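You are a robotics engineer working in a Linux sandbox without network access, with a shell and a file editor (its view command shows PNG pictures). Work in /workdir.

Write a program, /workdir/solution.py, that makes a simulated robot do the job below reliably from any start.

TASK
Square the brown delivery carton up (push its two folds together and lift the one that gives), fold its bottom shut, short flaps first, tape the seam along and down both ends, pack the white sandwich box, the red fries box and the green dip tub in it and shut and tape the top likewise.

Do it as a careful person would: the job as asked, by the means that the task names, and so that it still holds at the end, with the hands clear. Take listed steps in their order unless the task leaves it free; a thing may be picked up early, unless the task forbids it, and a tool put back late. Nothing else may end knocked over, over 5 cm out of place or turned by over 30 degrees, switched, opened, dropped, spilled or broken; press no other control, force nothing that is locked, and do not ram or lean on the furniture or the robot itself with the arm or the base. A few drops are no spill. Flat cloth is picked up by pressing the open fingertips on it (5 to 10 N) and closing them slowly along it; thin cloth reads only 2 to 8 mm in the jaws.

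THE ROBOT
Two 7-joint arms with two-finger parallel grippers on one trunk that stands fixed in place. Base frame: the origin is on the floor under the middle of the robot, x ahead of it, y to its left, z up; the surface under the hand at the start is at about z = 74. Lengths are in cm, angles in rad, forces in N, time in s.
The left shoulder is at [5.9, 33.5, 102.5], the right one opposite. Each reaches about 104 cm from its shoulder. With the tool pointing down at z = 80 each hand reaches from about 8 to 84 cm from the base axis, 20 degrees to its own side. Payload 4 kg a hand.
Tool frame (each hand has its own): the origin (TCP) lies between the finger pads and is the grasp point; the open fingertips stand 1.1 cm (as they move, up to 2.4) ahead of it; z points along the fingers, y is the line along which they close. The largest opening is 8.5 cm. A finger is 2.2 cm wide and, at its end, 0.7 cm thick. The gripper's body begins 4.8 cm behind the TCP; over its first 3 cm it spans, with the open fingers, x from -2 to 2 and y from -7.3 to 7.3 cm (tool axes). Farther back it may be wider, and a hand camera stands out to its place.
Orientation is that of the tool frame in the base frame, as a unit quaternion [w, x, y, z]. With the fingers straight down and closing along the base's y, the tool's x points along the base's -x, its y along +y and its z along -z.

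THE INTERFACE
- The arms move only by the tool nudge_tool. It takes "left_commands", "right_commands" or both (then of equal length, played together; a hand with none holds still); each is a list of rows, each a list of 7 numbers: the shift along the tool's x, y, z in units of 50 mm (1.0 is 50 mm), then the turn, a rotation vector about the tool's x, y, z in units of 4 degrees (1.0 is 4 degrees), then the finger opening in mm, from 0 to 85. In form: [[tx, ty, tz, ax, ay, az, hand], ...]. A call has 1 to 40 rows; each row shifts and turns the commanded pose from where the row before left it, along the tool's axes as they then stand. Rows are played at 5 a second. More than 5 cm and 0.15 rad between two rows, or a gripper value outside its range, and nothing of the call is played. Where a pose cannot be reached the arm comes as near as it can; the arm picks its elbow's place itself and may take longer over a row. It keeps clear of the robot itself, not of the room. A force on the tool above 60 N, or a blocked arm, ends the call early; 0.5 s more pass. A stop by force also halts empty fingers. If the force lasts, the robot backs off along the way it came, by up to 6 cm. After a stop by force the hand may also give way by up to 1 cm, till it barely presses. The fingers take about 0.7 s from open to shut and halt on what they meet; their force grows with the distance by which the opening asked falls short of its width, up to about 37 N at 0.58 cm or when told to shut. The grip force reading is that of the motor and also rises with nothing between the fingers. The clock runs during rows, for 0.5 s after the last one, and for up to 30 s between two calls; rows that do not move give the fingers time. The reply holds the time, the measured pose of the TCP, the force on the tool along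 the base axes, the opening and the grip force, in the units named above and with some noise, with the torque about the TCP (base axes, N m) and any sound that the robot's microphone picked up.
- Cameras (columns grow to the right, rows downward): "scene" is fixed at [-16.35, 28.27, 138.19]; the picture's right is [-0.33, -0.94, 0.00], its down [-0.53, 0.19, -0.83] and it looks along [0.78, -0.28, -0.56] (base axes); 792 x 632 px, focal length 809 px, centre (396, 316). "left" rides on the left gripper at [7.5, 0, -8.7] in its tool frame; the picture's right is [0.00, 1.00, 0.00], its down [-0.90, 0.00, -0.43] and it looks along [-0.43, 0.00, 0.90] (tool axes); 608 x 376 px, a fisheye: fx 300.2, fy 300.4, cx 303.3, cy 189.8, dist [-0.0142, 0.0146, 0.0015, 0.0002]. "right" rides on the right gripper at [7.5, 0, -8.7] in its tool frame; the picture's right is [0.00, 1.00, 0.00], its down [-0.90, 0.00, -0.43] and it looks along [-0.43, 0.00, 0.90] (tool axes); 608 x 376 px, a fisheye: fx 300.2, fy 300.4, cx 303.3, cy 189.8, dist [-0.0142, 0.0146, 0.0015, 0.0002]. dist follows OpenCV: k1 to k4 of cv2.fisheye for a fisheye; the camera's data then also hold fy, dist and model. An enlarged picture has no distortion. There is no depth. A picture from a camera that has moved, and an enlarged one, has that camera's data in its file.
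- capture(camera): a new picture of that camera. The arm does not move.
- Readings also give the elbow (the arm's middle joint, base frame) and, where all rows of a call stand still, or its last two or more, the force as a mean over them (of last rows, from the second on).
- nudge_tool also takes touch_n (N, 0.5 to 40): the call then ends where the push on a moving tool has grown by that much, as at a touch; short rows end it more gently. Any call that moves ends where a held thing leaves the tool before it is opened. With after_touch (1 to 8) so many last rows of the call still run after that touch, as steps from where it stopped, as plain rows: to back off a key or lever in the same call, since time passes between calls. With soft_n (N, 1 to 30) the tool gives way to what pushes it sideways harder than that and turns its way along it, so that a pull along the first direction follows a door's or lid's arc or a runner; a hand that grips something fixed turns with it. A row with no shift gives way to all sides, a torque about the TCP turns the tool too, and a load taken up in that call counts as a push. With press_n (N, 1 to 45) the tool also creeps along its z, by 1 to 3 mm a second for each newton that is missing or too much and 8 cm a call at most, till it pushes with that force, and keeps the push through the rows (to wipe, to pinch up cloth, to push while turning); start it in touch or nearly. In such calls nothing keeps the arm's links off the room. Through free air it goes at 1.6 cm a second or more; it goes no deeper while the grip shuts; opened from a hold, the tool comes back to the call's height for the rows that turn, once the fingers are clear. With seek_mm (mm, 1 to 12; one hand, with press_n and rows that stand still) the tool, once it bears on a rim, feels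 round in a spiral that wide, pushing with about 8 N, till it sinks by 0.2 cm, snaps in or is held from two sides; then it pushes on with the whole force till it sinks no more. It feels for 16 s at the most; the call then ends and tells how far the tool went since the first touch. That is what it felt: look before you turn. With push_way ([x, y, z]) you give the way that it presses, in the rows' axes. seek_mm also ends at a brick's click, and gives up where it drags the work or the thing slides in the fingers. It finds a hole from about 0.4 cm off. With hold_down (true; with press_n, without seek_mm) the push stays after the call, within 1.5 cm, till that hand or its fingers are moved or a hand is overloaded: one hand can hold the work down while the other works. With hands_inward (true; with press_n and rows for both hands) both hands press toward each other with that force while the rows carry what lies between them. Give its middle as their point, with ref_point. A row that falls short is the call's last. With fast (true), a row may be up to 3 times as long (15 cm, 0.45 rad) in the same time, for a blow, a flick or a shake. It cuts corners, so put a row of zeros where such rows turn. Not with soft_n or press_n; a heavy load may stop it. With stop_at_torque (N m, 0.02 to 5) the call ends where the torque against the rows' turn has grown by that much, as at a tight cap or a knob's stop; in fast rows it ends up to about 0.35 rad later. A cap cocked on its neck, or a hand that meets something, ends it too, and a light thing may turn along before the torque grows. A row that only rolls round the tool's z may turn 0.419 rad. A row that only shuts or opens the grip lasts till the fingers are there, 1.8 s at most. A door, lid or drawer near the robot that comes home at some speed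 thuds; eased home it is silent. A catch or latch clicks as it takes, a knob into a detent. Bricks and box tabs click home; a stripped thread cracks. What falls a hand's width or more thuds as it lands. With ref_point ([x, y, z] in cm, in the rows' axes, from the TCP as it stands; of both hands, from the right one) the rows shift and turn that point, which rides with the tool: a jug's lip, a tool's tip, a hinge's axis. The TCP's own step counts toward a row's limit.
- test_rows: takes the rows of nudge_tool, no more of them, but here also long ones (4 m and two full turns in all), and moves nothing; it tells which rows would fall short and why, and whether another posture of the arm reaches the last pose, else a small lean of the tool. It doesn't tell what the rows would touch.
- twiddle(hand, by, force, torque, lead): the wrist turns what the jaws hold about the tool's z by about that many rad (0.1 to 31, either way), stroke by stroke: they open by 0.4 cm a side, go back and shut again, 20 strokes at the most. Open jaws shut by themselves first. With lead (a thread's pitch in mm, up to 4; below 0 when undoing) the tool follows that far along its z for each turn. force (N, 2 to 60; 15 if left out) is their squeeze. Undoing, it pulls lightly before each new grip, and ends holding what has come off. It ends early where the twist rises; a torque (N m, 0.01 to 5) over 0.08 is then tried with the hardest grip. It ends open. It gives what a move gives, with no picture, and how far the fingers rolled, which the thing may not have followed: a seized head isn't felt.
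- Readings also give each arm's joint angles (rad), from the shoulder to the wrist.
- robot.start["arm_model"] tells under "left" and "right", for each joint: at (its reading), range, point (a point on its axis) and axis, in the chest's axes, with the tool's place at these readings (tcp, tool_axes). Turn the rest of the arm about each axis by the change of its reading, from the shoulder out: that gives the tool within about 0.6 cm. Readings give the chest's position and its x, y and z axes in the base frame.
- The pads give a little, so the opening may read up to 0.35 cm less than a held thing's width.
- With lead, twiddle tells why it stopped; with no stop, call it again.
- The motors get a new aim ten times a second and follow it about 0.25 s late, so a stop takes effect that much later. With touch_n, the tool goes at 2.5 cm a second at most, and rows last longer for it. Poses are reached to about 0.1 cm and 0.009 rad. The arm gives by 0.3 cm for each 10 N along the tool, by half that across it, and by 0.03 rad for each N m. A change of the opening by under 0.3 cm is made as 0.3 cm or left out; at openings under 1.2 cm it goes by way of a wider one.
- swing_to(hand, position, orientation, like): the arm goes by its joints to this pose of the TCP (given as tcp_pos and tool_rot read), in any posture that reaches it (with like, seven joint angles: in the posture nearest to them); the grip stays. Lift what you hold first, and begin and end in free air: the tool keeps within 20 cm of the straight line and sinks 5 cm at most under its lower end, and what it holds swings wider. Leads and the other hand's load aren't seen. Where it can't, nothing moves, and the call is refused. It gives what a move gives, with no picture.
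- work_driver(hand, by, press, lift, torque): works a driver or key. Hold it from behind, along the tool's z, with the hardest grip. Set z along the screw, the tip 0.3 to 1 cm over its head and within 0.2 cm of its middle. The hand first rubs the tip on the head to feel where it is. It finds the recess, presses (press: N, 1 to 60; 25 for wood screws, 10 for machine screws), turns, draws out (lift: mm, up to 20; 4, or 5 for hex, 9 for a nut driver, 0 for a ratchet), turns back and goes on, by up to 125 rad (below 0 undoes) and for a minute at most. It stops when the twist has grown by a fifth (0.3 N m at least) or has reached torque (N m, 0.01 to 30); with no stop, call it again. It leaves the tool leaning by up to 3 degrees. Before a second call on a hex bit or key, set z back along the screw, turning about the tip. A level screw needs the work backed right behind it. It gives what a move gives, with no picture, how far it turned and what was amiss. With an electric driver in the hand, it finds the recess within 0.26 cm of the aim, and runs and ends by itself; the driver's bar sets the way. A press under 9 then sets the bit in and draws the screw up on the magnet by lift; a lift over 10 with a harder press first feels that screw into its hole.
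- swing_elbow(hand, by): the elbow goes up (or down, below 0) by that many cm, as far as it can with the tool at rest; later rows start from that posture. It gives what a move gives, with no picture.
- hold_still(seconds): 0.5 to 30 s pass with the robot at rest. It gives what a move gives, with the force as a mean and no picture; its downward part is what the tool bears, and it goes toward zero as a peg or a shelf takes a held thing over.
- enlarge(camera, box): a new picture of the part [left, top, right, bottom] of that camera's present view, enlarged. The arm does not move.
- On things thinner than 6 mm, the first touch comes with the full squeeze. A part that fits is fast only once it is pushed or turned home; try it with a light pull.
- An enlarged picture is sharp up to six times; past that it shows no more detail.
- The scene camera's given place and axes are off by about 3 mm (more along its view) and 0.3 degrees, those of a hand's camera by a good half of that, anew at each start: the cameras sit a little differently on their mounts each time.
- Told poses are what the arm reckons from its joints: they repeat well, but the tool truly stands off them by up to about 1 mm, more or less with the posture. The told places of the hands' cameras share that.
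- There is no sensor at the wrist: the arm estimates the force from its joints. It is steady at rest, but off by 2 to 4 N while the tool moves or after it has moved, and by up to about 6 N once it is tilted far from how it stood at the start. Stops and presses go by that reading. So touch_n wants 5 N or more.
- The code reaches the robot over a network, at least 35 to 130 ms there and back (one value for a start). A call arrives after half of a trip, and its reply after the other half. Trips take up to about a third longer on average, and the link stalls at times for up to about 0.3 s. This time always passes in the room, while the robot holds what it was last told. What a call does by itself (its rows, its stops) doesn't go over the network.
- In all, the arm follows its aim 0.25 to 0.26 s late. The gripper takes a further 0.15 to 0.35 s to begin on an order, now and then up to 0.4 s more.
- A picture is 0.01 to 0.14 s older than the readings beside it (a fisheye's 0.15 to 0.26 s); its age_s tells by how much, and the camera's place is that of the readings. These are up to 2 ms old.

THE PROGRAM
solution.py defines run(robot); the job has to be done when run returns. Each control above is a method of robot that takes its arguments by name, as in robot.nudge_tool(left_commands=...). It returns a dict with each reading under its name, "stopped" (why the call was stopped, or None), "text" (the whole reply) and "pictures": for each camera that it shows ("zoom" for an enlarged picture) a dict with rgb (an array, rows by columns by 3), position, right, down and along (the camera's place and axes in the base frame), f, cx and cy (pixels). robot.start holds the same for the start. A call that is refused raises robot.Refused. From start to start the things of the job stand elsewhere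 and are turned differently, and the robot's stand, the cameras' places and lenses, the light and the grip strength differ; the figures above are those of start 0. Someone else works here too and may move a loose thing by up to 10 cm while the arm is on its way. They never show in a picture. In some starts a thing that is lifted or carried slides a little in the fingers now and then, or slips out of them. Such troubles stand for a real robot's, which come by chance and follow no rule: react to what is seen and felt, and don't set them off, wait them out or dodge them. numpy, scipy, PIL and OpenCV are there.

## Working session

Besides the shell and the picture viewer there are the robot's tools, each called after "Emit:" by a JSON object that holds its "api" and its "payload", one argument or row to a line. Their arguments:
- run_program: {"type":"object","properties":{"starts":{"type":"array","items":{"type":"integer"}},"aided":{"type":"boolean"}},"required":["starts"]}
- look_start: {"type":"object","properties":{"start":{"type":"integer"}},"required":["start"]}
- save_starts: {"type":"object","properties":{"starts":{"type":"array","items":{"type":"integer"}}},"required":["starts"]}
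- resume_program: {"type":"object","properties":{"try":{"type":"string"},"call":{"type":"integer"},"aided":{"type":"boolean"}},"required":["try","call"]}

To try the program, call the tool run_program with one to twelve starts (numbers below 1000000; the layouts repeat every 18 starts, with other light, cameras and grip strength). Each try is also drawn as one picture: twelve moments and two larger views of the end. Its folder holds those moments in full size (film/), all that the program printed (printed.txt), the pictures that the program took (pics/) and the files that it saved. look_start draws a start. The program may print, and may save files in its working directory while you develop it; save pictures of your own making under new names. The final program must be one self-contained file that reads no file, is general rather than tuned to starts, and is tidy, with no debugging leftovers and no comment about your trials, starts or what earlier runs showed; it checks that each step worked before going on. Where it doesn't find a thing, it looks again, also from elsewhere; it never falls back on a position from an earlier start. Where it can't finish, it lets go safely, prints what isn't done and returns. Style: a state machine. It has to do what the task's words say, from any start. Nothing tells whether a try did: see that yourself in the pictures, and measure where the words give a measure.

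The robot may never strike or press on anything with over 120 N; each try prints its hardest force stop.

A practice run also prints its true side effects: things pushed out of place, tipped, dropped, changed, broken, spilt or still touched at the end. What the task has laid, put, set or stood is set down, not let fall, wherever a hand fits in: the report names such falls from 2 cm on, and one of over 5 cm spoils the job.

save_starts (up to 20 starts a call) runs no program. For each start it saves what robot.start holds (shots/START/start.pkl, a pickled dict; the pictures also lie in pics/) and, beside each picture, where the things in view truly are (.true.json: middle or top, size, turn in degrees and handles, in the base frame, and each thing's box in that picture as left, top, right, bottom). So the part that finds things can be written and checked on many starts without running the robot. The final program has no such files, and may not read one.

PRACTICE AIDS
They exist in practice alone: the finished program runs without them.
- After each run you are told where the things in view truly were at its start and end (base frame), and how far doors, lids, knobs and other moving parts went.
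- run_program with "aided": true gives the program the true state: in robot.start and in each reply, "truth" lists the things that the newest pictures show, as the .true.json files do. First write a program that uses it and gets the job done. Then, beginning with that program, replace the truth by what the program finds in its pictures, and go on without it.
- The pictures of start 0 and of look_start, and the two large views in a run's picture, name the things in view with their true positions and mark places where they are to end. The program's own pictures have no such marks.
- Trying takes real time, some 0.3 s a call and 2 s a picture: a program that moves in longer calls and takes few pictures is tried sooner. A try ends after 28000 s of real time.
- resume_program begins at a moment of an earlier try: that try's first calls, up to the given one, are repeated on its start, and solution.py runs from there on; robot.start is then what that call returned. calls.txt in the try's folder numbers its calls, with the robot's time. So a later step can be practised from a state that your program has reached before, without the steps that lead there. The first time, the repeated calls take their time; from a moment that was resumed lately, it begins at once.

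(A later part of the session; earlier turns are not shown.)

```bash
cd /workdir && cat src/40_poses.py
```

```text
# ---------------------------------------------------------------- tool poses, in the carton's axes

def fingertips(axes, point, corner):
    """Shut fingers with one corner or edge of their end at the point."""
    return Pose(point - axes @ vec(1.1 * corner[0], 0.7 * corner[1], 2.3), axes, 0)


def pushing(axes, point, push):
    """Shut fingers with the part of their end that leads a push at the point."""
    return fingertips(axes, point, np.clip(8 * push @ axes, -1, 1))


def at_fold(side, x, z, lean, tilt=25):
    """A fingertip's corner against the left (-1) or right (1) end of the carton as it is squared."""
    return fingertips(rot(X, tilt) @ rot(Y, side * lean) @ aimed(-Z, Y), vec(x, 0, z), (-1, -side))


def fold_posture(flat):
    """Lean and tilt with which the right hand reaches the flat's right fold."""
    postures = [(10, 25), (10, 35), (10, 45), (6, 45), (2, 45), (-3, 45), (-3, 52)]
    return next((p for p in postures if stretch('right', flat @ at_fold(1, 31, 4, *p)) < REACH - 1), postures[-1])


def at_folds(angle, lean, tilt, gap=0.0):
    """Left and right fingertip at the folds of the lying carton, whose walls stand at an angle of up to 90."""
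    c, s = cos_sin(angle)
    push = np.interp(angle, [FLAT, 15, 30, 50, 90], [0.6, 1.2, 0.9, 0.3, 0])
    return (at_fold(-1, -11.8 - gap, np.interp(angle, [FLAT, 40, 90], [0.42, 0.45, 0.9]), np.interp(angle, [FLAT, 15, 40, 90], [12, 14, 16, 32])),
            at_fold(1, 12 + 17 * c - push + 1.3 * gap, 0.32 + 17 * s, np.interp(angle, [15, 90], [lean, 16]), tilt))


def at_walls(angle, tilt, up):
    """The same for angles from 90 on: the left one is low on its wall, the right one so far up on its own."""
    c, s = cos_sin(angle)
    return (at_fold(-1, -12 + 4 * c - 0.4 * s, 0.4 + 4 * s + 0.4 * c, np.interp(angle, [90, 135], [45, 70])),
            at_fold(1, 12 + up * c + 0.4 * s, 0.4 + up * s - 0.4 * c, 16, tilt))


def least_tilt(box, pose, reach=REACH - 3):
    """The least tilt toward the robot with which the right arm reaches a pose."""
    return next((tilt for tilt in range(25, 60, 5) if stretch('right', box @ pose(tilt)) < reach), 60)


def wall_tilt(box):
    return least_tilt(box, lambda tilt: at_walls(90, tilt, 17)[1].moved(X), REACH)


def leaning(box):
    """The right fingertip's way down beside the lying carton and on with its wall, as far as that leans."""
    way = [at_walls(angle, wall_tilt(box), 15.8)[1] for angle in range(90, 131, 10)]
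    return [way[0].moved(vec(1.5, 0, 3)), way[0].moved(1.5 * X), *way]


def turner(middle, roll, gap):
    """Both left fingertips on the left wall, the hand rolled toward the robot about the carton's length."""
    c, s = cos_sin(55)
    inward = rot(X, roll) @ -Z
    axes = aimed(c * X + s * inward, -X)
    return Pose(middle - (HALF_LENGTH + gap) * X - axes @ vec(-1.1, 0, 1.87), axes, 60)


def pivot(middle, tilt, gap):
    """One right fingertip's corner on the right wall, for the carton to turn about."""
    axes = rot(X, tilt) @ rot(Y, 28) @ aimed(-Z, X) @ rot(Z, 12)
    return pushing(axes, middle + (HALF_LENGTH + gap) * X, -X)


def overreach(box):
    """How far the lying carton has to go to the left for the right hand to take it."""
    return next((back for back in range(12) if stretch('right', box @ pivot(vec(-back, 0, 12), 60, 4)) < REACH), 12)


def at_short_flap(side, deck, angle):
    """Shut fingers behind a short flap that is folded in by the angle."""
    c, s = cos_sin(angle)
    along, push = vec(-side * s, 0, c), vec(-side * c, 0, -s)
    lean, tilt = np.interp(angle, [0, 60, 130], [12, 18, 12]), np.interp(angle, [0, 90], [28, 17])
    axes = rot(X, tilt) @ rot(Y, side * lean) @ aimed(-Z, X)
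    return pushing(axes, vec(side * 12.15, 1.2, deck - 0.6) + 6.3 * along - 0.2 * push, push)


def on_short_flaps(deck, height):
    """Open fingers with a tip over each short flap, beside the far wall."""
    axes = rot(X, 12) @ aimed(-Z, Y)
    return Pose(vec(0, 5.7, deck + height) - 1.1 * axes[:, 2], axes, 85)


def at_long_flap(side, deck, angle, grip, back=0.0):
    """Fingers astride the left end of the near (-1) or far (1) long flap, folded in by the angle."""
    c, s = cos_sin(angle)
    along = vec(0, -side * s, c)
    place = vec(-11.8 - back, side * 8.7, deck - 0.2) + 6.6 * along
    return Pose(place, aimed(X - 0.27 * along, along), grip)


def on_long_flaps(deck, height, grip=80):
    """Open fingers with a tip over each long flap."""
    axes = rot(Y, -40) @ aimed(-Z, X)
    return Pose(vec(-5.5, 0, deck + height) - axes @ vec(-1.1, 0, 1.3), axes, grip)


def beside_seam(deck, height):
    """Shut fingers on the far flap, out of the tape gun's way."""
    axes = rot(Z, -32) @ rot(Y, -47) @ aimed(-Z, X)
    return pushing(axes, vec(-6.5, 6.2, deck + height), -Z)


def holding(deck):
    """The left hand's way while the tape is laid, in short."""
    return [on_long_flaps(deck, 12), on_long_flaps(deck, 0), beside_seam(deck, 0)]


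def watching(hand, deck):
    """A camera on the carton from beyond the hand's end of it."""
    if hand == 'left':
        return Pose(vec(-23, -2, deck + 7), aimed(vec(1, 0.1, -0.4), Z), 85)
    return Pose(vec(18, -5, deck + 12), rot(X, 25) @ rot(Y, 20) @ aimed(-Z, X), 85)


def overlooking(hand, point):
    """In the base's axes: a camera high over the point."""
    return within_reach(hand, Pose(vec(point[0] - 6, point[1], TABLE + 36), rot(Y, -30) @ aimed(-Z, X), 85))


def parked(hand):
    """In the base's axes: a hand out of the other's way."""
    return Pose(vec(42, -48 * SIDE[hand], TABLE + 36), rot(Y, -15) @ aimed(-Z, X))


def taping(x, z, lean):
    """The gun over the seam with its roller at the place, the handle leaning leftward by the angle."""
    axes = rot(Y, -lean) @ np.column_stack([-Z, X, -Y])
    return Pose(vec(x, 0, z) - axes @ ROLLER, axes)


def gun_grip(skew=0.0):
    """The tool on the handle, in the gun's axes."""
    return Pose(GUN_GRIP, rot(Z, skew) @ aimed(X - Z, -X))


def upending(lying, upright, room):
    """The tool's way from the lying gun to the upright one: a low half roll, made where there is room for it."""
    balls = placed(thing_balls(GUN), gun_grip().inverse())

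    def low(pose):
        height = (pose @ gun_grip().inverse()).point([ROLLER, 0 * X])[:, 2].min() - TABLE
        return within_reach('right', pose.moved((7 - height) * Z), LADEN)

    def way(detour):
        half = Pose((lying.p + upright.p) / 2 + detour, upright.R @ rot(Z, 90))
        return [low(a.toward(b, share)) for a, b in ((lying, half), (half, upright)) for share in (0.25, 0.5, 0.75, 1)][:-1]

    def cost(detour):
        swept = np.vstack([placed(balls, pose) for pose in way(detour)])
        return np.sum(excess(2.5 + swept[:, 3] - room(swept[:, :3])) ** 2) + 0.1 * detour @ detour

    return [lying, *way(min((vec(x, y, 0) for x, y in product(range(-12, 13, 3), repeat=2)), key=cost)), upright]


def gun_skew(gun):
    """The least skew of the fingers on the handle with which the right arm reaches it."""
    return min(range(-39, 40, 3), key=lambda skew: abs(skew) + 20 * excess(stretch('right', gun @ gun_grip(skew)) - REACH - 1))


def gun_rest(home):
    """The place nearest to the gun's own at which the right arm can lay it down."""
    def cost(place):
        distance, angle = place.gap(home)
        return distance ** 2 + (angle / 6) ** 2 + 30 * excess(stretch('right', place @ gun_grip()) - REACH - 0.5)

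    middle = vec(-3.65, -0.9, 0)
    return min((home @ Pose(middle + vec(x, y, 0) - rot(Z, turn) @ middle, rot(Z, turn))
                for x, y, turn in product(range(-4, 5), range(-4, 5), range(-24, 25, 3)) if x * x + y * y <= 16), key=cost)


def face_up(gun):
    return gun.R[2, 2] > 0.5


def on_edge(gun):
    return abs(gun.R[2, 2]) < 0.5


def spun(gun, angle):
    return gun._replace(R=rot(Z, angle) @ gun.R)


def overturning(gun):
    """The tool's way from the handle's end of a gun on its face: up about the nose, half round, and down again."""
    end = Pose.on_table(*gun.point(GUN_END)[:2], gun.yaw)
    axes = rot(Y, -35) @ aimed(-Z, X)
    arc = [end @ Pose(vec(27 - 27 * c, 0, 2.4 + 27 * s), axes) for c, s in map(cos_sin, range(0, 67, 11))]
    top = within_reach('right', arc[-1])
    drawn = top.p - arc[-1].p
    up = [pose.moved(share * drawn) for pose, share in zip(arc, np.linspace(0, 1, len(arc)))]
    down = [pose.moved(drawn + share * (0.7 * Z - 3 * end.R[:, 0])) for pose, share in zip(arc[::-1], np.linspace(0, 1, len(arc)))]
    return up + [top @ Pose(0 * X, rot(Z, 90))], [pose @ Pose(0 * X, rot(Z, 180)) for pose in down]


def poke(point, bias=0 * X):
    """Shut right fingers with their tip at the point, leaning toward the shoulder as far as the arm's reach needs."""
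    outward = unit(unit((point - SHOULDER['right']) * vec(1, 1, 0)) + bias)
    tools = [fingertips(aimed(s * outward - c * Z, outward), point, (0, 0)) for c, s in map(cos_sin, range(10, 51, 5))]
    return next((tool for tool in tools if stretch('right', tool) < REACH - 3), tools[-1])


def toppling(gun):
    """The fingertip's way that tips a gun that stands on edge onto its back."""
    face = gun.R[:, 2]
    return [poke(gun.p + 3.5 * Z + gap * face, -0.5 * face) for gap in (6.5, 3, 0, -3.5)]


def turning(gun, turn):
    """The fingertip's way that pushes the lying gun round, as far out on the handle as the arm reaches."""
    side = np.sign(turn)
    for lever in (15, 12, 9):
        places = [spun(gun, angle) for angle in np.linspace(-side * 300 / lever, turn, 10)]
        way = [poke(place.point(vec(-lever, GUN_END[1], 0)) + 2.3 * side * np.cross(Z, place.R[:, 0]) - 0.4 * Z) for place in places]
        if max(stretch('right', tool) for tool in way) < REACH:
            break
    return way


def hindrance(tools, width, room, spare=0):
    """How far poses of the right hand lie out of its reach or in other things."""
    reach = np.array([stretch('right', tool) for tool in tools])
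    balls = np.vstack([placed(hand_balls(width), tool) for tool in tools])
    return excess(spare + np.max([*(reach - REACH - 2), *(FOLDED - reach), *(balls[:, 3] - room(balls[:, :3]))]))


def gun_turn(gun, room):
    """The least turn of the lying gun after which the right hand can take it, or 0 if it can as it is."""
    def taking(turn, spare):
        place = spun(gun, turn)
        return hindrance([place @ gun_grip(gun_skew(place))] if face_up(gun) else sum(overturning(place), []), 5.5, room, spare)

    def cost(turn):
        return abs(turn) + 20 * taking(turn, 5) + 100 * hindrance(turning(gun, turn), 0, room, 1)

    return min((turn for turn in range(-240, 241, 15) if turn), key=cost) if taking(0, 0) else 0


def food_grip(name, pitch, roll=0.0, skew=0.0, along=0.0):
    """The tool on a piece of food, in its axes: origin under its middle, x along its length."""
    return Pose(vec(along, 0, SIZE[name][2] - 0.8), rot(Z, skew) @ rot(X, roll) @ rot(Y, -pitch) @ aimed(-Z, X))


def over(tool, height):
    """The tool raised in the plane between its fingers."""
    return tool.moved(height * unit(Z - tool.R[2, 1] * tool.R[:, 1]))


def key_poses(turns):
    """The poses that stretch the arms most while the carton stands with one of its ends up."""
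    deck, middle = MIDDLE[turns] + 5.3, vec(0, 0, MIDDLE[turns])
    poses = [('left', turner(middle, -30, 3)), ('left', at_short_flap(-1, deck, 130)),
             ('left', at_long_flap(1, deck, 0, 0)), ('left', at_long_flap(-1, deck, 0, 0, 7)),
             ('left', on_long_flaps(deck, 8)), ('left', beside_seam(deck, 3)),
             ('right', pivot(middle, 35, 3)), ('right', at_short_flap(1, deck, -20)),
             ('right', on_short_flaps(deck, 8))]
    poses += [('right', taping(x, deck + z, lean) @ gun_grip()) for x, z, lean in ((16, -2, -32), (-14, -6, 58))]
    if turns == UPRIGHT:
        poses.append(('right', Pose(vec(4, -1, deck + 10), rot(X, 8) @ aimed(-Z, Y))))
    return poses


class Bench:
    """The free part of the table, and the choice of places on it."""

    SPOTS = [vec(-23.5, y, 0) for y in (-3, 1, 5, 9)]   # beside the carton, for handing food on

    def __init__(self, flat, edge, gun, food):
        self.flat, self.edge, self.gun = flat, edge, gun
        points = np.array([place.p for place in food.values()])
        row = np.linalg.svd(points[:, :2] - points[:, :2].mean(0))[2][0]
        self.board = Pose.on_table(*points[:, :2].mean(0), heading(row))

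    def room(self, points):
        """Clearance from the table's edge, from the board, from the leaflet and from the hand on the gun."""
        return np.minimum.reduce([self.edge.local(points)[..., 1], self.off_board(points), 18.5 - self.flat.local(points)[..., 1],
                                  outside(self.gun.local(points) - GUN_GRIP, 25, 14)])

    def off_board(self, points):
        return outside(self.board.local(points), 14.3, 9.3)

    def leaflet(self, points):
        """Distance of points from the space behind the flat, where the leaflet leans."""
        x, y, z = self.flat.local(points).T
        return np.maximum.reduce([0.55 * z - 0.83 * (y - 18.5), z - 27, np.abs(x - 9) - 24])

    def squaring_shift(self, flat, food):
        """How far the flat has to go to the right for the left hand to keep off the board and the food."""
        things = [(self.board, (28.6, 18.6, BOARD)), *((place, SIZE[name]) for name, place in food.items())]
        balls = placed(hand_balls(0), at_walls(135, 0, 0)[0])
        for shift in range(17):
            points = [(place.local(flat.point(balls[:, :3] + shift * X)), size) for place, size in things]
            gaps = [np.hypot(excess(outside(p, length / 2, width / 2)), excess(p[:, 2] - height)) for p, (length, width, height) in points]
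            if np.all(gaps > balls[:, 3] - 0.8):
                break
        return shift

    def work_place(self, turns, food, with_spot=False):
        """Where the carton stands best for both arms."""
        x, y, yaw = (a.ravel() for a in np.meshgrid(np.arange(40., 80), np.arange(-40., 15), np.arange(-110., -20, 3)))
        c, s = cos_sin(yaw)

        def at(p):
            return np.stack([x + c * p[0] - s * p[1], y + s * p[0] + c * p[1], np.full_like(x, TABLE + p[2])], -1)

        def tightest(middle, half_x, half_y):
            ring = [middle + vec(i * half_x, j * half_y, 0) for i, j in product((-1, 0, 1), repeat=2) if i or j]
            return np.min([self.room(at(point)) for point in ring], 0)

        cost = 0.002 * (yaw + 65) ** 2 + 3 * excess(3.5 - tightest(0 * X, HALF_LENGTH, HALF_WIDTH)) ** 2
        for hand, pose in key_poses(turns):
            own, other = (np.linalg.norm(at(pose.wrist) - SHOULDER[h], axis=1)
                          for h in (HANDS if hand == 'left' else HANDS[::-1]))
            cost += 0.1 * excess(own - 62) ** 2 + 2 * excess(own - 68) ** 2
            cost += 0.3 * excess(34 - own) ** 2 + 0.3 * excess(28 - other) ** 2
        deck = MIDDLE[turns] + 5.3
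        left, right = (at(pose.wrist) - SHOULDER['left'] for pose in (beside_seam(deck, 0), taping(-14, deck - 5, 58) @ gun_grip()))
        cost += 0.15 * excess(12 - np.cross(right, left)[:, 2] / np.hypot(*left.T[:2])) ** 2
        for place in food.values():
            dx, dy = place.p[0] - x, place.p[1] - y
            distance = outside(np.stack([c * dx + s * dy, c * dy - s * dx], -1), HALF_LENGTH, HALF_WIDTH)
            cost += excess(14 - distance) ** 2
        if with_spot:
            cost += 2 * excess(2.5 - np.max([tightest(spot, 2.8, 6.8) for spot in self.SPOTS], 0)) ** 2
        best = cost.argmin()
        return Pose.on_table(x[best], y[best], yaw[best])

    def spot(self, box):
        """The freest place beside the carton for a piece of food, its length across the carton."""
        ring = np.array([vec(2.8 * i, 6.8 * j, 0) for i, j in product((-1, 0, 1), repeat=2)])
        best = max(self.SPOTS, key=lambda spot: min(self.room(box.point(spot + ring)).min(), 4) - 0.02 * abs(spot[1]))
        return box @ Pose(best, rot(Z, 90))


def crowded(flat, food):
    """Whether food stands where the left hand's knuckle goes as the flat is squared."""
    knuckle = flat.point(vec(-19.5, -2.5, 0))
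    return any(outside(place.local(knuckle), SIZE[name][0] / 2, SIZE[name][1] / 2) < 2 for name, place in food.items())


def berths(name, held, packed):
    """In the carton's axes: where a piece of food is lowered and let go, beside the others or else on top."""
    axes = rot(Z, 0 if name == TUB else 90)
    knuckles = (Pose(0 * X, axes) @ held).point([vec(0, y, z) for y in (-7.1, 7.1) for z in (-4, -9)])[:, 0]

    def berth(x, y=0.0):
        return Pose(vec(np.clip(x, -11.5 - knuckles.min(), 11.5 - knuckles.max()), y, FLOOR), axes)

    for lowered, final in STOWAGE[name]:
        under = [place for other, place in packed.items()
                 if abs(place.p[0] - berth(lowered).p[0]) < np.abs(place.R[0]) @ SIZE[other] / 2 + 3.0]
        if not under:
            return berth(lowered), berth(final)
    return [berth(under[0].p[0], np.clip(under[0].p[1], -1, 1))] * 2


def awkwardness(hand, tool, box):
    """What a tool pose costs in reach, in roll of the wrist and in nearness to the carton."""
    body = np.array([vec(9.8, 0, -8.4), vec(-5.4, 0, -10), vec(0, 7.4, -5), vec(0, -7.4, -5), vec(-4.5, 0, -18)])
    reach = stretch(hand, tool.moved(2 * Z))
    spin = abs(wrap(tool.yaw - heading(tool.wrist - SHOULDER[hand])))
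    crowding = excess(2.5 - outside(box.local(tool.point(body)), HALF_LENGTH, HALF_WIDTH).min())
    beyond = excess(reach - REACH - 2 * (hand == 'left')) + excess(FOLDED - reach) + excess(spin - 145)
    return 0.03 * spin + 8 * crowding + excess(reach - 66) ** 2 / 2 + excess(36 - reach) + (1000 + beyond) * (beyond > 0)


FINGERS = np.vstack([np.linspace(vec(x, side * a, b), vec(x, side * c, d), 5) for x, side in product((-1.3, 1.3), (-1, 1))
                     for a, b, c, d in ((4.6, 1.3, 4.9, -2), (4.9, -2, 7.3, -3.6), (7.4, -4.2, 7.5, -8.5))])


def jostling(tool, food):
    """How deep the backs of the open fingers would reach into pieces of food."""
    depths = [0.0]
    for name, place in food.items():
        (length, width, height), points = SIZE[name], place.local(tool.point(FINGERS))
        depths.append(np.minimum(-outside(points, length / 2, width / 2), height - points[:, 2]).max() + 0.3)
    return max(depths)


def choose_grip(hand, name, food, box):
    """The most upright grip that is free, as the food's place (turned to suit) and the tool on it; or None.

    The right hand has only those grips with which it fits into the carton."""
    if name == TUB:
        grips = [(pitch, 0, 0, 0) for pitch in ([36] if hand == 'right' else [15, 25, 36, 45])]
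    elif hand == 'right':
        grips = [(pitch, roll, 0, min(0.18 * pitch - 2.2, 0)) for pitch, roll in product(range(0, 16, 5), range(-8, 9, 4))]
    else:
        grips = list(product(range(0, 41, 10), range(-24, 25, 3), (0, -8, 8), (0, -2.5, -4.5)))
    options, others = [], {other: place for other, place in food.items() if other != name}
    for turn, (pitch, roll, skew, along) in product(range(0, 360, 15 if name == TUB else 180), grips):
        turned, grip = food[name] @ Pose(0 * X, rot(Z, turn)), food_grip(name, pitch, roll, skew, along)
        cost = 0.3 * abs(pitch - 5) + abs(roll) + 0.6 * abs(skew) + abs(along) + awkwardness(hand, turned @ grip, box)
        if cost < 1000:
            options.append((cost + 100 * jostling(turned @ grip, others), turned, grip))
    return min(options, key=lambda option: option[0])[1:] if options else None
```

```bash
cd /workdir && cat src/20_arms.py; cat src/10_geometry.py
```

```text
# -------------------------------------------------------------------------------------------- arms

def chain(*links):
    """Rows of centre and radius of the balls that cover rods, each given by its ends and its radius."""
    return np.array([[*centre, radius] for a, b, radius in links
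                     for centre in np.linspace(a, b, 2 + int(1.3 * np.linalg.norm(b - a) / radius))])


def placed(balls, pose):
    return np.column_stack([pose.point(balls[:, :3]), balls[:, 3]])


def hand_balls(width):
    """The hand up to the wrist, in the tool's axes."""
    links = [(-WRIST * Z, -12 * Z, 5.0), (vec(-3, 0, -10), vec(8, 0, -10), 3.0), (vec(5.5, -3, -16), vec(5.5, 3, -16), 3.2)]
    for side in (-1, 1):
        pad, knuckle = vec(0, side * (width / 2 + 0.6), -2), vec(0, side * (4.2 + 0.175 * width), -6)
        links += [(pad + 3.4 * Z, pad, 1.5), (pad - Z, knuckle, 2.2), (knuckle, -9 * Z, 2.6), (pad - Z, -8 * Z, 2.0)]
    return chain(*links)


def thing_balls(name):
    """A thing that is carried, in its own axes."""
    if name == GUN:
        return chain((vec(-18, -2.8, 0), vec(-6, -2.8, 0), 2.5), (0 * X, 0.1 * X, 7.0), (vec(6, -3, 0), ROLLER, 4.0))
    length, width, height = SIZE[name]
    end = vec(max(length / 2 - 2, 0.1), 0, 0)
    return chain((height / 2 * Z - end, height / 2 * Z + end, 4.0))


class Linkage:
    """The joints of one arm, after the model that the robot gives. It takes many postures at once."""

    ELBOW_IN = {'left': -0.7, 'right': 0.4}     # the left elbow leaves room for the arm with the tape gun

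    def __init__(self, start, hand):
        model = {key: np.array(value, float) for key, value in start['arm_model'][hand].items()}
        chest = Pose(np.array(start['chest position'], float), np.array(start['chest axes'], float).T)
        self.hand, self.rest, self.ends = hand, model['at'], model['range'][:, 1] - 0.02
        self.points, self.axes = chest.point(model['point']), model['axis'] @ chest.R.T
        self.tool = chest @ Pose(model['tcp'], Rotation.from_matrix(model['tool_axes'].T).as_matrix())

    def forward(self, joints):
        """The tool's places and axes, and a point on and the way of each joint's axis."""
        place, frame, points, axes = np.zeros((len(joints), 3)), np.tile(np.eye(3), (len(joints), 1, 1)), [], []
        for point, axis, angles in zip(self.points, self.axes, (joints - self.rest).T):
            points.append(place + frame @ point)
            axes.append(frame @ axis)
            frame = frame @ Rotation.from_rotvec(np.outer(angles, axis)).as_matrix()
            place = points[-1] - frame @ point
        return place + frame @ self.tool.p, frame @ self.tool.R, np.stack(points, 1), np.stack(axes, 1)

    def poses(self, joints):
        return [Pose(*pair) for pair in zip(*self.forward(joints)[:2])]

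    def approach(self, joints, goal, rounds):
        """The nearest postures that reach the goal, and by how much they miss it."""
        for _ in range(rounds):
            place, frame, points, axes = self.forward(joints)
            miss = np.hstack([(goal.p - place) / 30, Rotation.from_matrix(goal.R @ frame.swapaxes(1, 2)).as_rotvec()])
            rates = np.dstack([np.cross(axes, place[:, None] - points) / 30, axes])
            step = (rates @ np.linalg.solve(rates.swapaxes(1, 2) @ rates + 0.002 * np.eye(6), miss[..., None]))[..., 0]
            joints = np.clip(joints + step / np.maximum(2.5 * np.abs(step).max(1, keepdims=True), 1), -self.ends, self.ends)
        return joints, np.linalg.norm(miss, axis=1)

    def strain(self, joints, way):
        """How badly the postures suit a way: joints near their ends, a straight wrist, an elbow turned in."""
        worst = np.zeros(len(joints))
        for goal in way:
            joints, miss = self.approach(joints, goal, 3)
            tight = excess(np.array([0.6, 0.3, 0.6, 0.1, 0.7, 0.3, 0.6]) - self.ends + np.abs(joints)).sum(1)
            elbow = excess(joints[:, 2] - self.ELBOW_IN[self.hand]) + excess(-1.3 - joints[:, 2]) + 2 * excess(joints[:, 1] - 1.3)
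            straight = excess(0.35 - np.abs(joints[:, 5]))
            worst = np.maximum(worst, 60 * excess(miss - 0.005) + 4 * tight + 1.5 * elbow + 5 * straight)
        return worst

    def best_posture(self, now, way):
        """The posture at the start of a way that suits it best, and its strain."""
        bearing = SIDE[self.hand] * np.radians(heading(way[0].wrist - SHOULDER[self.hand]))
        seeds = [[bearing + 0.6 * elbow, 0.7, elbow, 1.6, roll, bend, spin] for elbow, roll, bend, spin in
                 product((-1.2, -0.6, 0, 0.6, 1.2), (-1, 1), (-0.9, 0.9), (-2, 0, 2))]
        joints, miss = self.approach(np.array([now, *seeds]), way[0], 25)
        joints = joints[(miss < miss.min() + 0.004)]
        strain = self.strain(joints, way) + 10 * excess(-joints[:, 3])
        best = np.argmin(strain + 0.06 * np.abs(joints - now).max(1))
        return joints[best], strain[best]

    def legs(self, start, end):
        """Postures that cut a swing into pieces in which the tool goes fairly straight."""
        places = self.forward(np.linspace(start, end, 9))[0]
        bow = np.linalg.norm(places - np.linspace(places[0], places[-1], 9), axis=1).max()
        if bow < 14 and places[:, 2].min() > places[[0, -1], 2].min() - 3:
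            return [end]
        return self.legs(start, (start + end) / 2) + self.legs((start + end) / 2, end)


def in_steps(starts, ways, step, turn):
    """The hands' ways as rows of poses, the same number for each hand."""
    rows, last = [], starts
    for index in range(max(map(len, ways.values()))):
        goals = {hand: way[min(index, len(way) - 1)] for hand, way in ways.items()}
        goals = {hand: goal.opened(last[hand].grip) if goal.grip is None else goal for hand, goal in goals.items()}
        need = max(max(np.array(last[hand].gap(goal)) / (step, turn)) for hand, goal in goals.items())
        parts = max(1, int(np.ceil(need - 1e-6)))
        rows += [{hand: last[hand].toward(goal, k / parts) for hand, goal in goals.items()} for k in range(1, parts + 1)]
        last = goals
    return rows


def listed(way):
    return [way] if isinstance(way, Pose) else list(way)


class Arms:
    """Moves the hands through absolute poses and keeps the newest readings."""

    def __init__(self, robot, clearance):
        self.robot, self.clearance = robot, clearance
        self.reading = robot.start
        self.linkage = {hand: Linkage(robot.start, hand) for hand in HANDS}
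        self.aim = {hand: self.pose(hand).opened(min(85.0, 10 * self.width(hand))) for hand in HANDS}
        self.carrying = dict.fromkeys(HANDS)
        self.held = dict.fromkeys(HANDS)    # the tool, in the axes of the thing that it carries
        self.heard = ''

    def pose(self, hand):
        w, x, y, z = self.reading[hand + '_tool_rot']
        return Pose(np.array(self.reading[hand + '_tcp_pos'], float), Rotation.from_quat([x, y, z, w]).as_matrix())

    def joints(self, hand):
        return np.array(self.reading[hand + '_joint angles'], float)

    def force(self, hand):
        return np.array(self.reading[hand + '_ft_force'], float)

    def width(self, hand):
        return self.reading[hand + '_width']

    def lag(self, hand):
        """How far a load keeps the tool from its aim."""
        return self.pose(hand).p - self.aim[hand].p

    def spread(self, box):
        """How far the carton keeps the hands apart."""
        return (self.lag('right') - self.lag('left')) @ box.R[:, 0]

    def squeeze(self, box):
        """The mean force with which the hands push the carton's ends together."""
        return (self.force('right') - self.force('left')) @ box.R[:, 0] / 2

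    def balls(self, hand):
        """Rows of centre and radius of balls that cover an arm."""
        tool, elbow = self.pose(hand), np.array(self.reading[hand + '_elbow'])
        return np.vstack([chain((SHOULDER[hand], elbow, 6.5), (elbow, tool.wrist, 6.0)), placed(hand_balls(self.width(hand)), tool)])

    def load(self, hand):
        """The same for what a hand carries, in the tool's axes."""
        return placed(thing_balls(self.carrying[hand]), self.held[hand].inverse()) if self.carrying[hand] else np.zeros((0, 4))

    def settle(self, *hands):
        """Take the measured poses for the aims."""
        for hand in hands:
            self.aim[hand] = self.pose(hand).opened(self.aim[hand].grip)

    def wait(self, seconds):
        self.reading = self.robot.hold_still(seconds=seconds)

    def move(self, step=3.0, turn=8.0, hold=0, touch=None, **ways):
        """Lead hands through a pose or a list of poses each. Tells whether a touch of the given force ended it."""
        rows = in_steps(self.aim, {hand: listed(way) for hand, way in ways.items()}, step, turn)
        rows += rows[-1:] * hold
        self.heard = ''
        while rows:
            if any(self.aim[hand].gap(goal)[0] > 4.9 or self.aim[hand].gap(goal)[1] > 8.5 for hand, goal in rows[0].items()):
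                rows[:1] = in_steps(self.aim, {hand: [goal] for hand, goal in rows[0].items()}, step, turn)
            played, stop = self._play(rows[:40], **({'touch_n': touch} if touch else {}))
            if stop and 'as was asked' in stop:
                return True
            if stop and 'left the tool' not in stop:
                raise Trouble(f'an arm was stopped: {stop}')
            self._check_loads(stop)
            for hand, goal in rows[played - 1].items():
                distance, angle = self.aim[hand].gap(goal)
                if not stop and (distance > 1.5 or angle > 6):
                    raise OutOfReach(f'the {hand} arm does not get there')
            rows = rows[played:]
        return False

    def shift(self, step=3.0, **shifts):
        self.move(step=step, **{hand: self.aim[hand].moved(shift) for hand, shift in shifts.items()})

    def set_fingers(self, hand, opening):
        self.move(hold=3, **{hand: self.aim[hand].opened(opening)})

    def grasp(self, hand, width, squeeze):
        """Shut the fingers on a thing of about that width, by some mm more than it lets them. Tells if it is there."""
        for _ in range(5):
            self.set_fingers(hand, max(0, 10 * width - squeeze))
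            width = self.width(hand)
            if self.gripping(hand):
                return True
        return False

    def gripping(self, hand):
        return self.width(hand) > max(1.0, self.aim[hand].grip / 10 + 0.2)

    def travel(self, **ways):
        """Go through free air to the first pose of each way, into a posture that suits the rest of it."""
        arcs, swings = {}, {}
        for hand, way in ways.items():
            way, linkage, now = listed(way), self.linkage[hand], self.joints(hand)
            arc = self._arc(hand, way[0])
            strain = linkage.strain(now[None], self._dense(hand, self.aim[hand], arc + way[1:]))[0]
            posture, least = linkage.best_posture(now, self._dense(hand, way[0], way)) if strain > 0.5 else (None, 0)
            if strain < least + (3 if self.carrying[hand] else 0.7):
                arcs[hand] = arc
            else:
                swings[hand] = posture
        try:
            if arcs:
                self.move(step=4.0, hold=2, **arcs)
        except OutOfReach:
            for hand in arcs:
                way = listed(ways[hand])
                swings[hand] = self.linkage[hand].best_posture(self.joints(hand), self._dense(hand, way[0], way))[0]
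        for hand, posture in swings.items():
            self._swing(hand, posture, listed(ways[hand])[0])
        self.settle(*ways)

    @staticmethod
    def _dense(hand, start, way):
        return [row[hand] for row in in_steps({hand: start}, {hand: way}, 5.0, 12.0)]

    def _risk(self, hand, poses):
        """How near a hand and its load come to the things and to the other arm at these poses."""
        own, other = np.vstack([hand_balls(self.width(hand)), self.load(hand)]), HANDS[hand == 'left']
        balls = np.vstack([placed(own, pose) for pose in poses])
        others = np.vstack([self.balls(other), placed(self.load(other), self.pose(other))])
        apart = (np.linalg.norm(balls[:, None, :3] - others[:, :3], axis=2) - others[:, 3]).min(1)
        room = np.minimum(self.clearance(balls[:, :3]), apart) - balls[:, 3]
        return np.mean(excess(2.5 - room.reshape(len(poses), -1).min(1)) ** 2)

    def _arc(self, hand, goal):
        """The way to the goal, bowed up or toward the shoulder as far as the things in between need."""
        start, shares = self.aim[hand], np.linspace(0, 1, 13)[1:]
        inward = unit((SHOULDER[hand] - (start.p + goal.p) / 2) * vec(1, 1, 0))
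        bows = [(up, back) for up, back in product((0, 4, 9, 16), (0, 6, 14)) if up + back < 2 * max(start.gap(goal))] or [(0, 0)]

        def arc(up, back):
            way = [start.toward(goal, share).moved(min(1, 4 * share, 4 - 4 * share) * (up * Z + back * inward)) for share in shares]
            return [within_reach(hand, pose, REACH - 1) for pose in way[:-1]] + [goal]

        return arc(*min(bows, key=lambda bow: self._risk(hand, arc(*bow)) + 0.01 * sum(bow)))

    def _swing(self, hand, posture, goal):
        """Go by the joints, with the arm raised or turned aside as far as the things in between need."""
        linkage, now = self.linkage[hand], self.joints(hand)

        def corners(aside, up):
            detour = np.array([aside, -up, 0, 0, 0, 0, 0])
            return [now, now + detour + 0.1 * (posture - now), posture + detour - 0.1 * (posture - now), posture]

        def risk(detour):
            path = np.vstack([np.linspace(a, b, 12) for a, b in zip(corners(*detour), corners(*detour)[1:])])
            return self._risk(hand, linkage.poses(path)) + 0.3 * np.abs(detour).sum() + 9 * excess(np.abs(path) - linkage.ends - 0.02).max()

        detour = min(product((0, -0.25, 0.25, -0.5), (0, 0.15, 0.3, 0.5)), key=risk)
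        stations = corners(*detour) if any(detour) else [now, posture]
        legs = [leg for a, b in zip(stations, stations[1:]) for leg in linkage.legs(a, b)]
        for joints, tool in zip(legs, linkage.poses(np.array(legs))[:-1] + [goal]):
            self._leg(hand, joints, tool)
        self.move(hold=2, **{hand: self.aim[hand].opened(goal.grip)})

    def _leg(self, hand, joints, tool):
        """One swing, in halves if the robot finds no way."""
        x, y, z, w = Rotation.from_matrix(tool.R).as_quat()
        try:
            self.reading = self.robot.swing_to(hand=hand, position=tool.p.tolist(), orientation=[w, x, y, z], like=joints.tolist())
        except self.robot.Refused:
            middle = (self.joints(hand) + joints) / 2
            if np.abs(middle - joints).max() < 0.1:
                raise
            self._leg(hand, middle, self.linkage[hand].poses(middle[None])[0])
            self._leg(hand, joints, tool)
            return
        self.settle(hand)
        self._check_loads(self.reading['stopped'])
        if self.pose(hand).gap(tool)[0] > 1.5:
            raise OutOfReach(f'the {hand} arm does not get there')

    def _check_loads(self, stop):
        for hand, thing in self.carrying.items():
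            if thing and (not self.gripping(hand) or stop and 'left the tool' in stop and hand in stop):
                self.carrying[hand] = None
                raise Slip(thing, self.pose(hand) @ self.held[hand].inverse())

    def _play(self, rows, **order):
        """One call. Tells how many rows were played, and why it was stopped."""
        for hand in rows[0]:
            commands = order[hand + '_commands'] = []
            for last, pose in zip([self.aim[hand]] + [row[hand] for row in rows], (row[hand] for row in rows)):
                turn = turn_between(last.R, pose.R) / np.radians(4)
                commands.append([*map(float, (*last.local(pose.p) / 5, *turn, pose.grip))])
        self.reading = self.robot.nudge_tool(**order)
        text, stop = self.reading['text'], self.reading['stopped']
        self.heard += ' '.join(line for line in text.splitlines() if line.startswith('heard'))
        short = dict(re.findall(r'(left|right) hand out of reach.*?row (\d+)', text))
        played = min(map(int, [*short.values(), *re.findall(r'row (\d+)', stop or '')[:1], len(rows)]))
        self.aim.update(rows[played - 1])
        self.settle(*short)
        if stop:
            self.settle(*(HANDS if 'measured one' in stop else rows[0]))
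        return played, stop
"""Square a flat carton, tape its bottom, turn it over, pack it and tape its top.

Lengths are in cm, angles in degrees, finger openings in mm. The carton's own axes are x along its
length (to the robot's right), y away from the robot and z up from the table.
"""
import re
from collections import Counter, namedtuple
from functools import lru_cache
from itertools import count, product

import cv2
import numpy as np
from scipy.spatial.transform import Rotation

X, Y, Z = np.eye(3)
HANDS = ('left', 'right')
SIDE = {'left': -1, 'right': 1}
SHOULDER = {'left': np.array([5.9, 33.5, 102.5]), 'right': np.array([5.9, -33.5, 102.5])}
TABLE = 74.0
WRIST = 31.0                    # from the TCP back to the wrist's centre
FOLDED, REACH = 27.0, 70.0      # least and most from the shoulder to the wrist's centre
LADEN = 66.0                    # the most at which the arm lifts the tape gun

HALF_LENGTH, HALF_WIDTH = 12.4, 8.9     # the carton, outside
HALF_WALL, FLAP = 5.05, 8.5
MIDDLE = (8.9, 13.6, 8.9, 5.3)  # height of the walls' middle after 0 to 3 quarter turns
LYING, BOTTOM_UP, ON_ITS_SIDE, UPRIGHT = range(4)
FLOOR = 0.8                     # of the carton, inside
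BOARD = 1.2                     # thickness of the board under the food
FLAT = 2                        # angle between the walls of the flat carton

CARTON, GUN, SANDWICH, FRIES, TUB = 'carton', 'tape gun', 'sandwich box', 'fries box', 'dip tub'
SIZE = {SANDWICH: (13.5, 5.6, 4.3), FRIES: (10.5, 5.4, 4.0), TUB: (5.2, 5.2, 3.8)}
# Berths in the carton, best first: x when lowered and when let go. The fries box shoves the sandwich box aside.
STOWAGE = {SANDWICH: [(-4.2, -4.2)], FRIES: [(4.2, -0.3), (-4.2, -4.2)], TUB: [(6.8, 6.8)]}

# The tape gun as it lies: origin at the roll's middle, x from the handle to the nose, z up.
GUN_HEIGHT, HANDLE = 3.0, 2.2
GUN_GRIP, GUN_END = np.array([-9.3, -2.8, 0.0]), np.array([-16.5, -2.8, 0.0])
ROLLER = np.array([10.5, -6.0, 0.0])
TAIL = 4.6                      # how far the roller goes down the carton's ends


# The carton's quarter turns, the angle between its walls, and how far its upper flaps are folded in.
Shape = namedtuple('Shape', 'turns shear short near far', defaults=[90, 0, 0, 0])


class Trouble(Exception):
    """A step did not work."""


class Slip(Trouble):
    """A thing has left the fingers."""

    def __init__(self, thing, place):
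        super().__init__(f'the {thing} slipped out of the fingers')
        self.thing, self.place = thing, place


class OutOfReach(Trouble):
    """An arm fell short of its way."""


# ---------------------------------------------------------------------------------------- geometry

def vec(x, y, z):
    return np.array([x, y, z], float)


def unit(v):
    return v / np.linalg.norm(v)


def cos_sin(angle):
    return np.cos(np.radians(angle)), np.sin(np.radians(angle))


def heading(v):
    return np.degrees(np.arctan2(v[1], v[0]))


def wrap(angle, period=360):
    return (angle + period / 2) % period - period / 2


def rot(axis, angle):
    return Rotation.from_rotvec(unit(axis) * np.radians(angle)).as_matrix()


def turn_between(first, second):
    """Rotation vector (rad), in the axes of the first orientation, that leads to the second."""
    return Rotation.from_matrix(first.T @ second).as_rotvec()


def aimed(along, camera):
    """Tool axes with the fingers along one direction and the camera toward another."""
    z = unit(along)
    x = unit(camera - (camera @ z) * z)
    return np.column_stack([x, np.cross(z, x), z])


def excess(value):
    return np.maximum(value, 0)


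def outside(points, half_x, half_y):
    """Distance of points, given in a rectangle's axes, from its outline; below 0 inside."""
    dx, dy = np.abs(points[..., 0]) - half_x, np.abs(points[..., 1]) - half_y
    return np.hypot(excess(dx), excess(dy)) + np.minimum(np.maximum(dx, dy), 0)


class Pose(namedtuple('Pose', 'p R grip', defaults=[None])):
    """A place and axes, with the finger opening if they are a tool's."""

    @staticmethod
    def on_table(x, y, yaw, height=0.0):
        return Pose(vec(x, y, TABLE + height), rot(Z, yaw))

    @property
    def yaw(self):
        return heading(self.R[:, 0])

    @property
    def wrist(self):
        return self.p - WRIST * self.R[:, 2]

    def __matmul__(self, other):
        return Pose(self.point(other.p), self.R @ other.R, other.grip)

    def inverse(self):
        return Pose(-self.R.T @ self.p, self.R.T)

    def point(self, local):
        return self.p + np.asarray(local) @ self.R.T

    def local(self, point):
        return (point - self.p) @ self.R

    def moved(self, shift):
        return self._replace(p=self.p + shift)

    def opened(self, grip):
        return self._replace(grip=grip)

    def toward(self, other, share):
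        turn = Rotation.from_rotvec(share * turn_between(self.R, other.R)).as_matrix()
        return Pose(self.p + share * (other.p - self.p), self.R @ turn, other.grip)

    def gap(self, other):
        """Distance and angle to another pose."""
        return np.linalg.norm(other.p - self.p), np.degrees(np.linalg.norm(turn_between(self.R, other.R)))


def stretch(hand, pose):
    return np.linalg.norm(pose.wrist - SHOULDER[hand])


def within_reach(hand, pose, reach=REACH - 3):
    """The pose, drawn level toward the shoulder or away from it as far as the arm needs."""
    arm = pose.wrist - SHOULDER[hand]
    level = np.hypot(arm[0], arm[1])
    least, most = np.sqrt(np.maximum(np.array([FOLDED, reach]) ** 2 - arm[2] ** 2, [100, 900]))
    return pose.moved((np.clip(level, least, most) / level - 1) * vec(arm[0], arm[1], 0))
```

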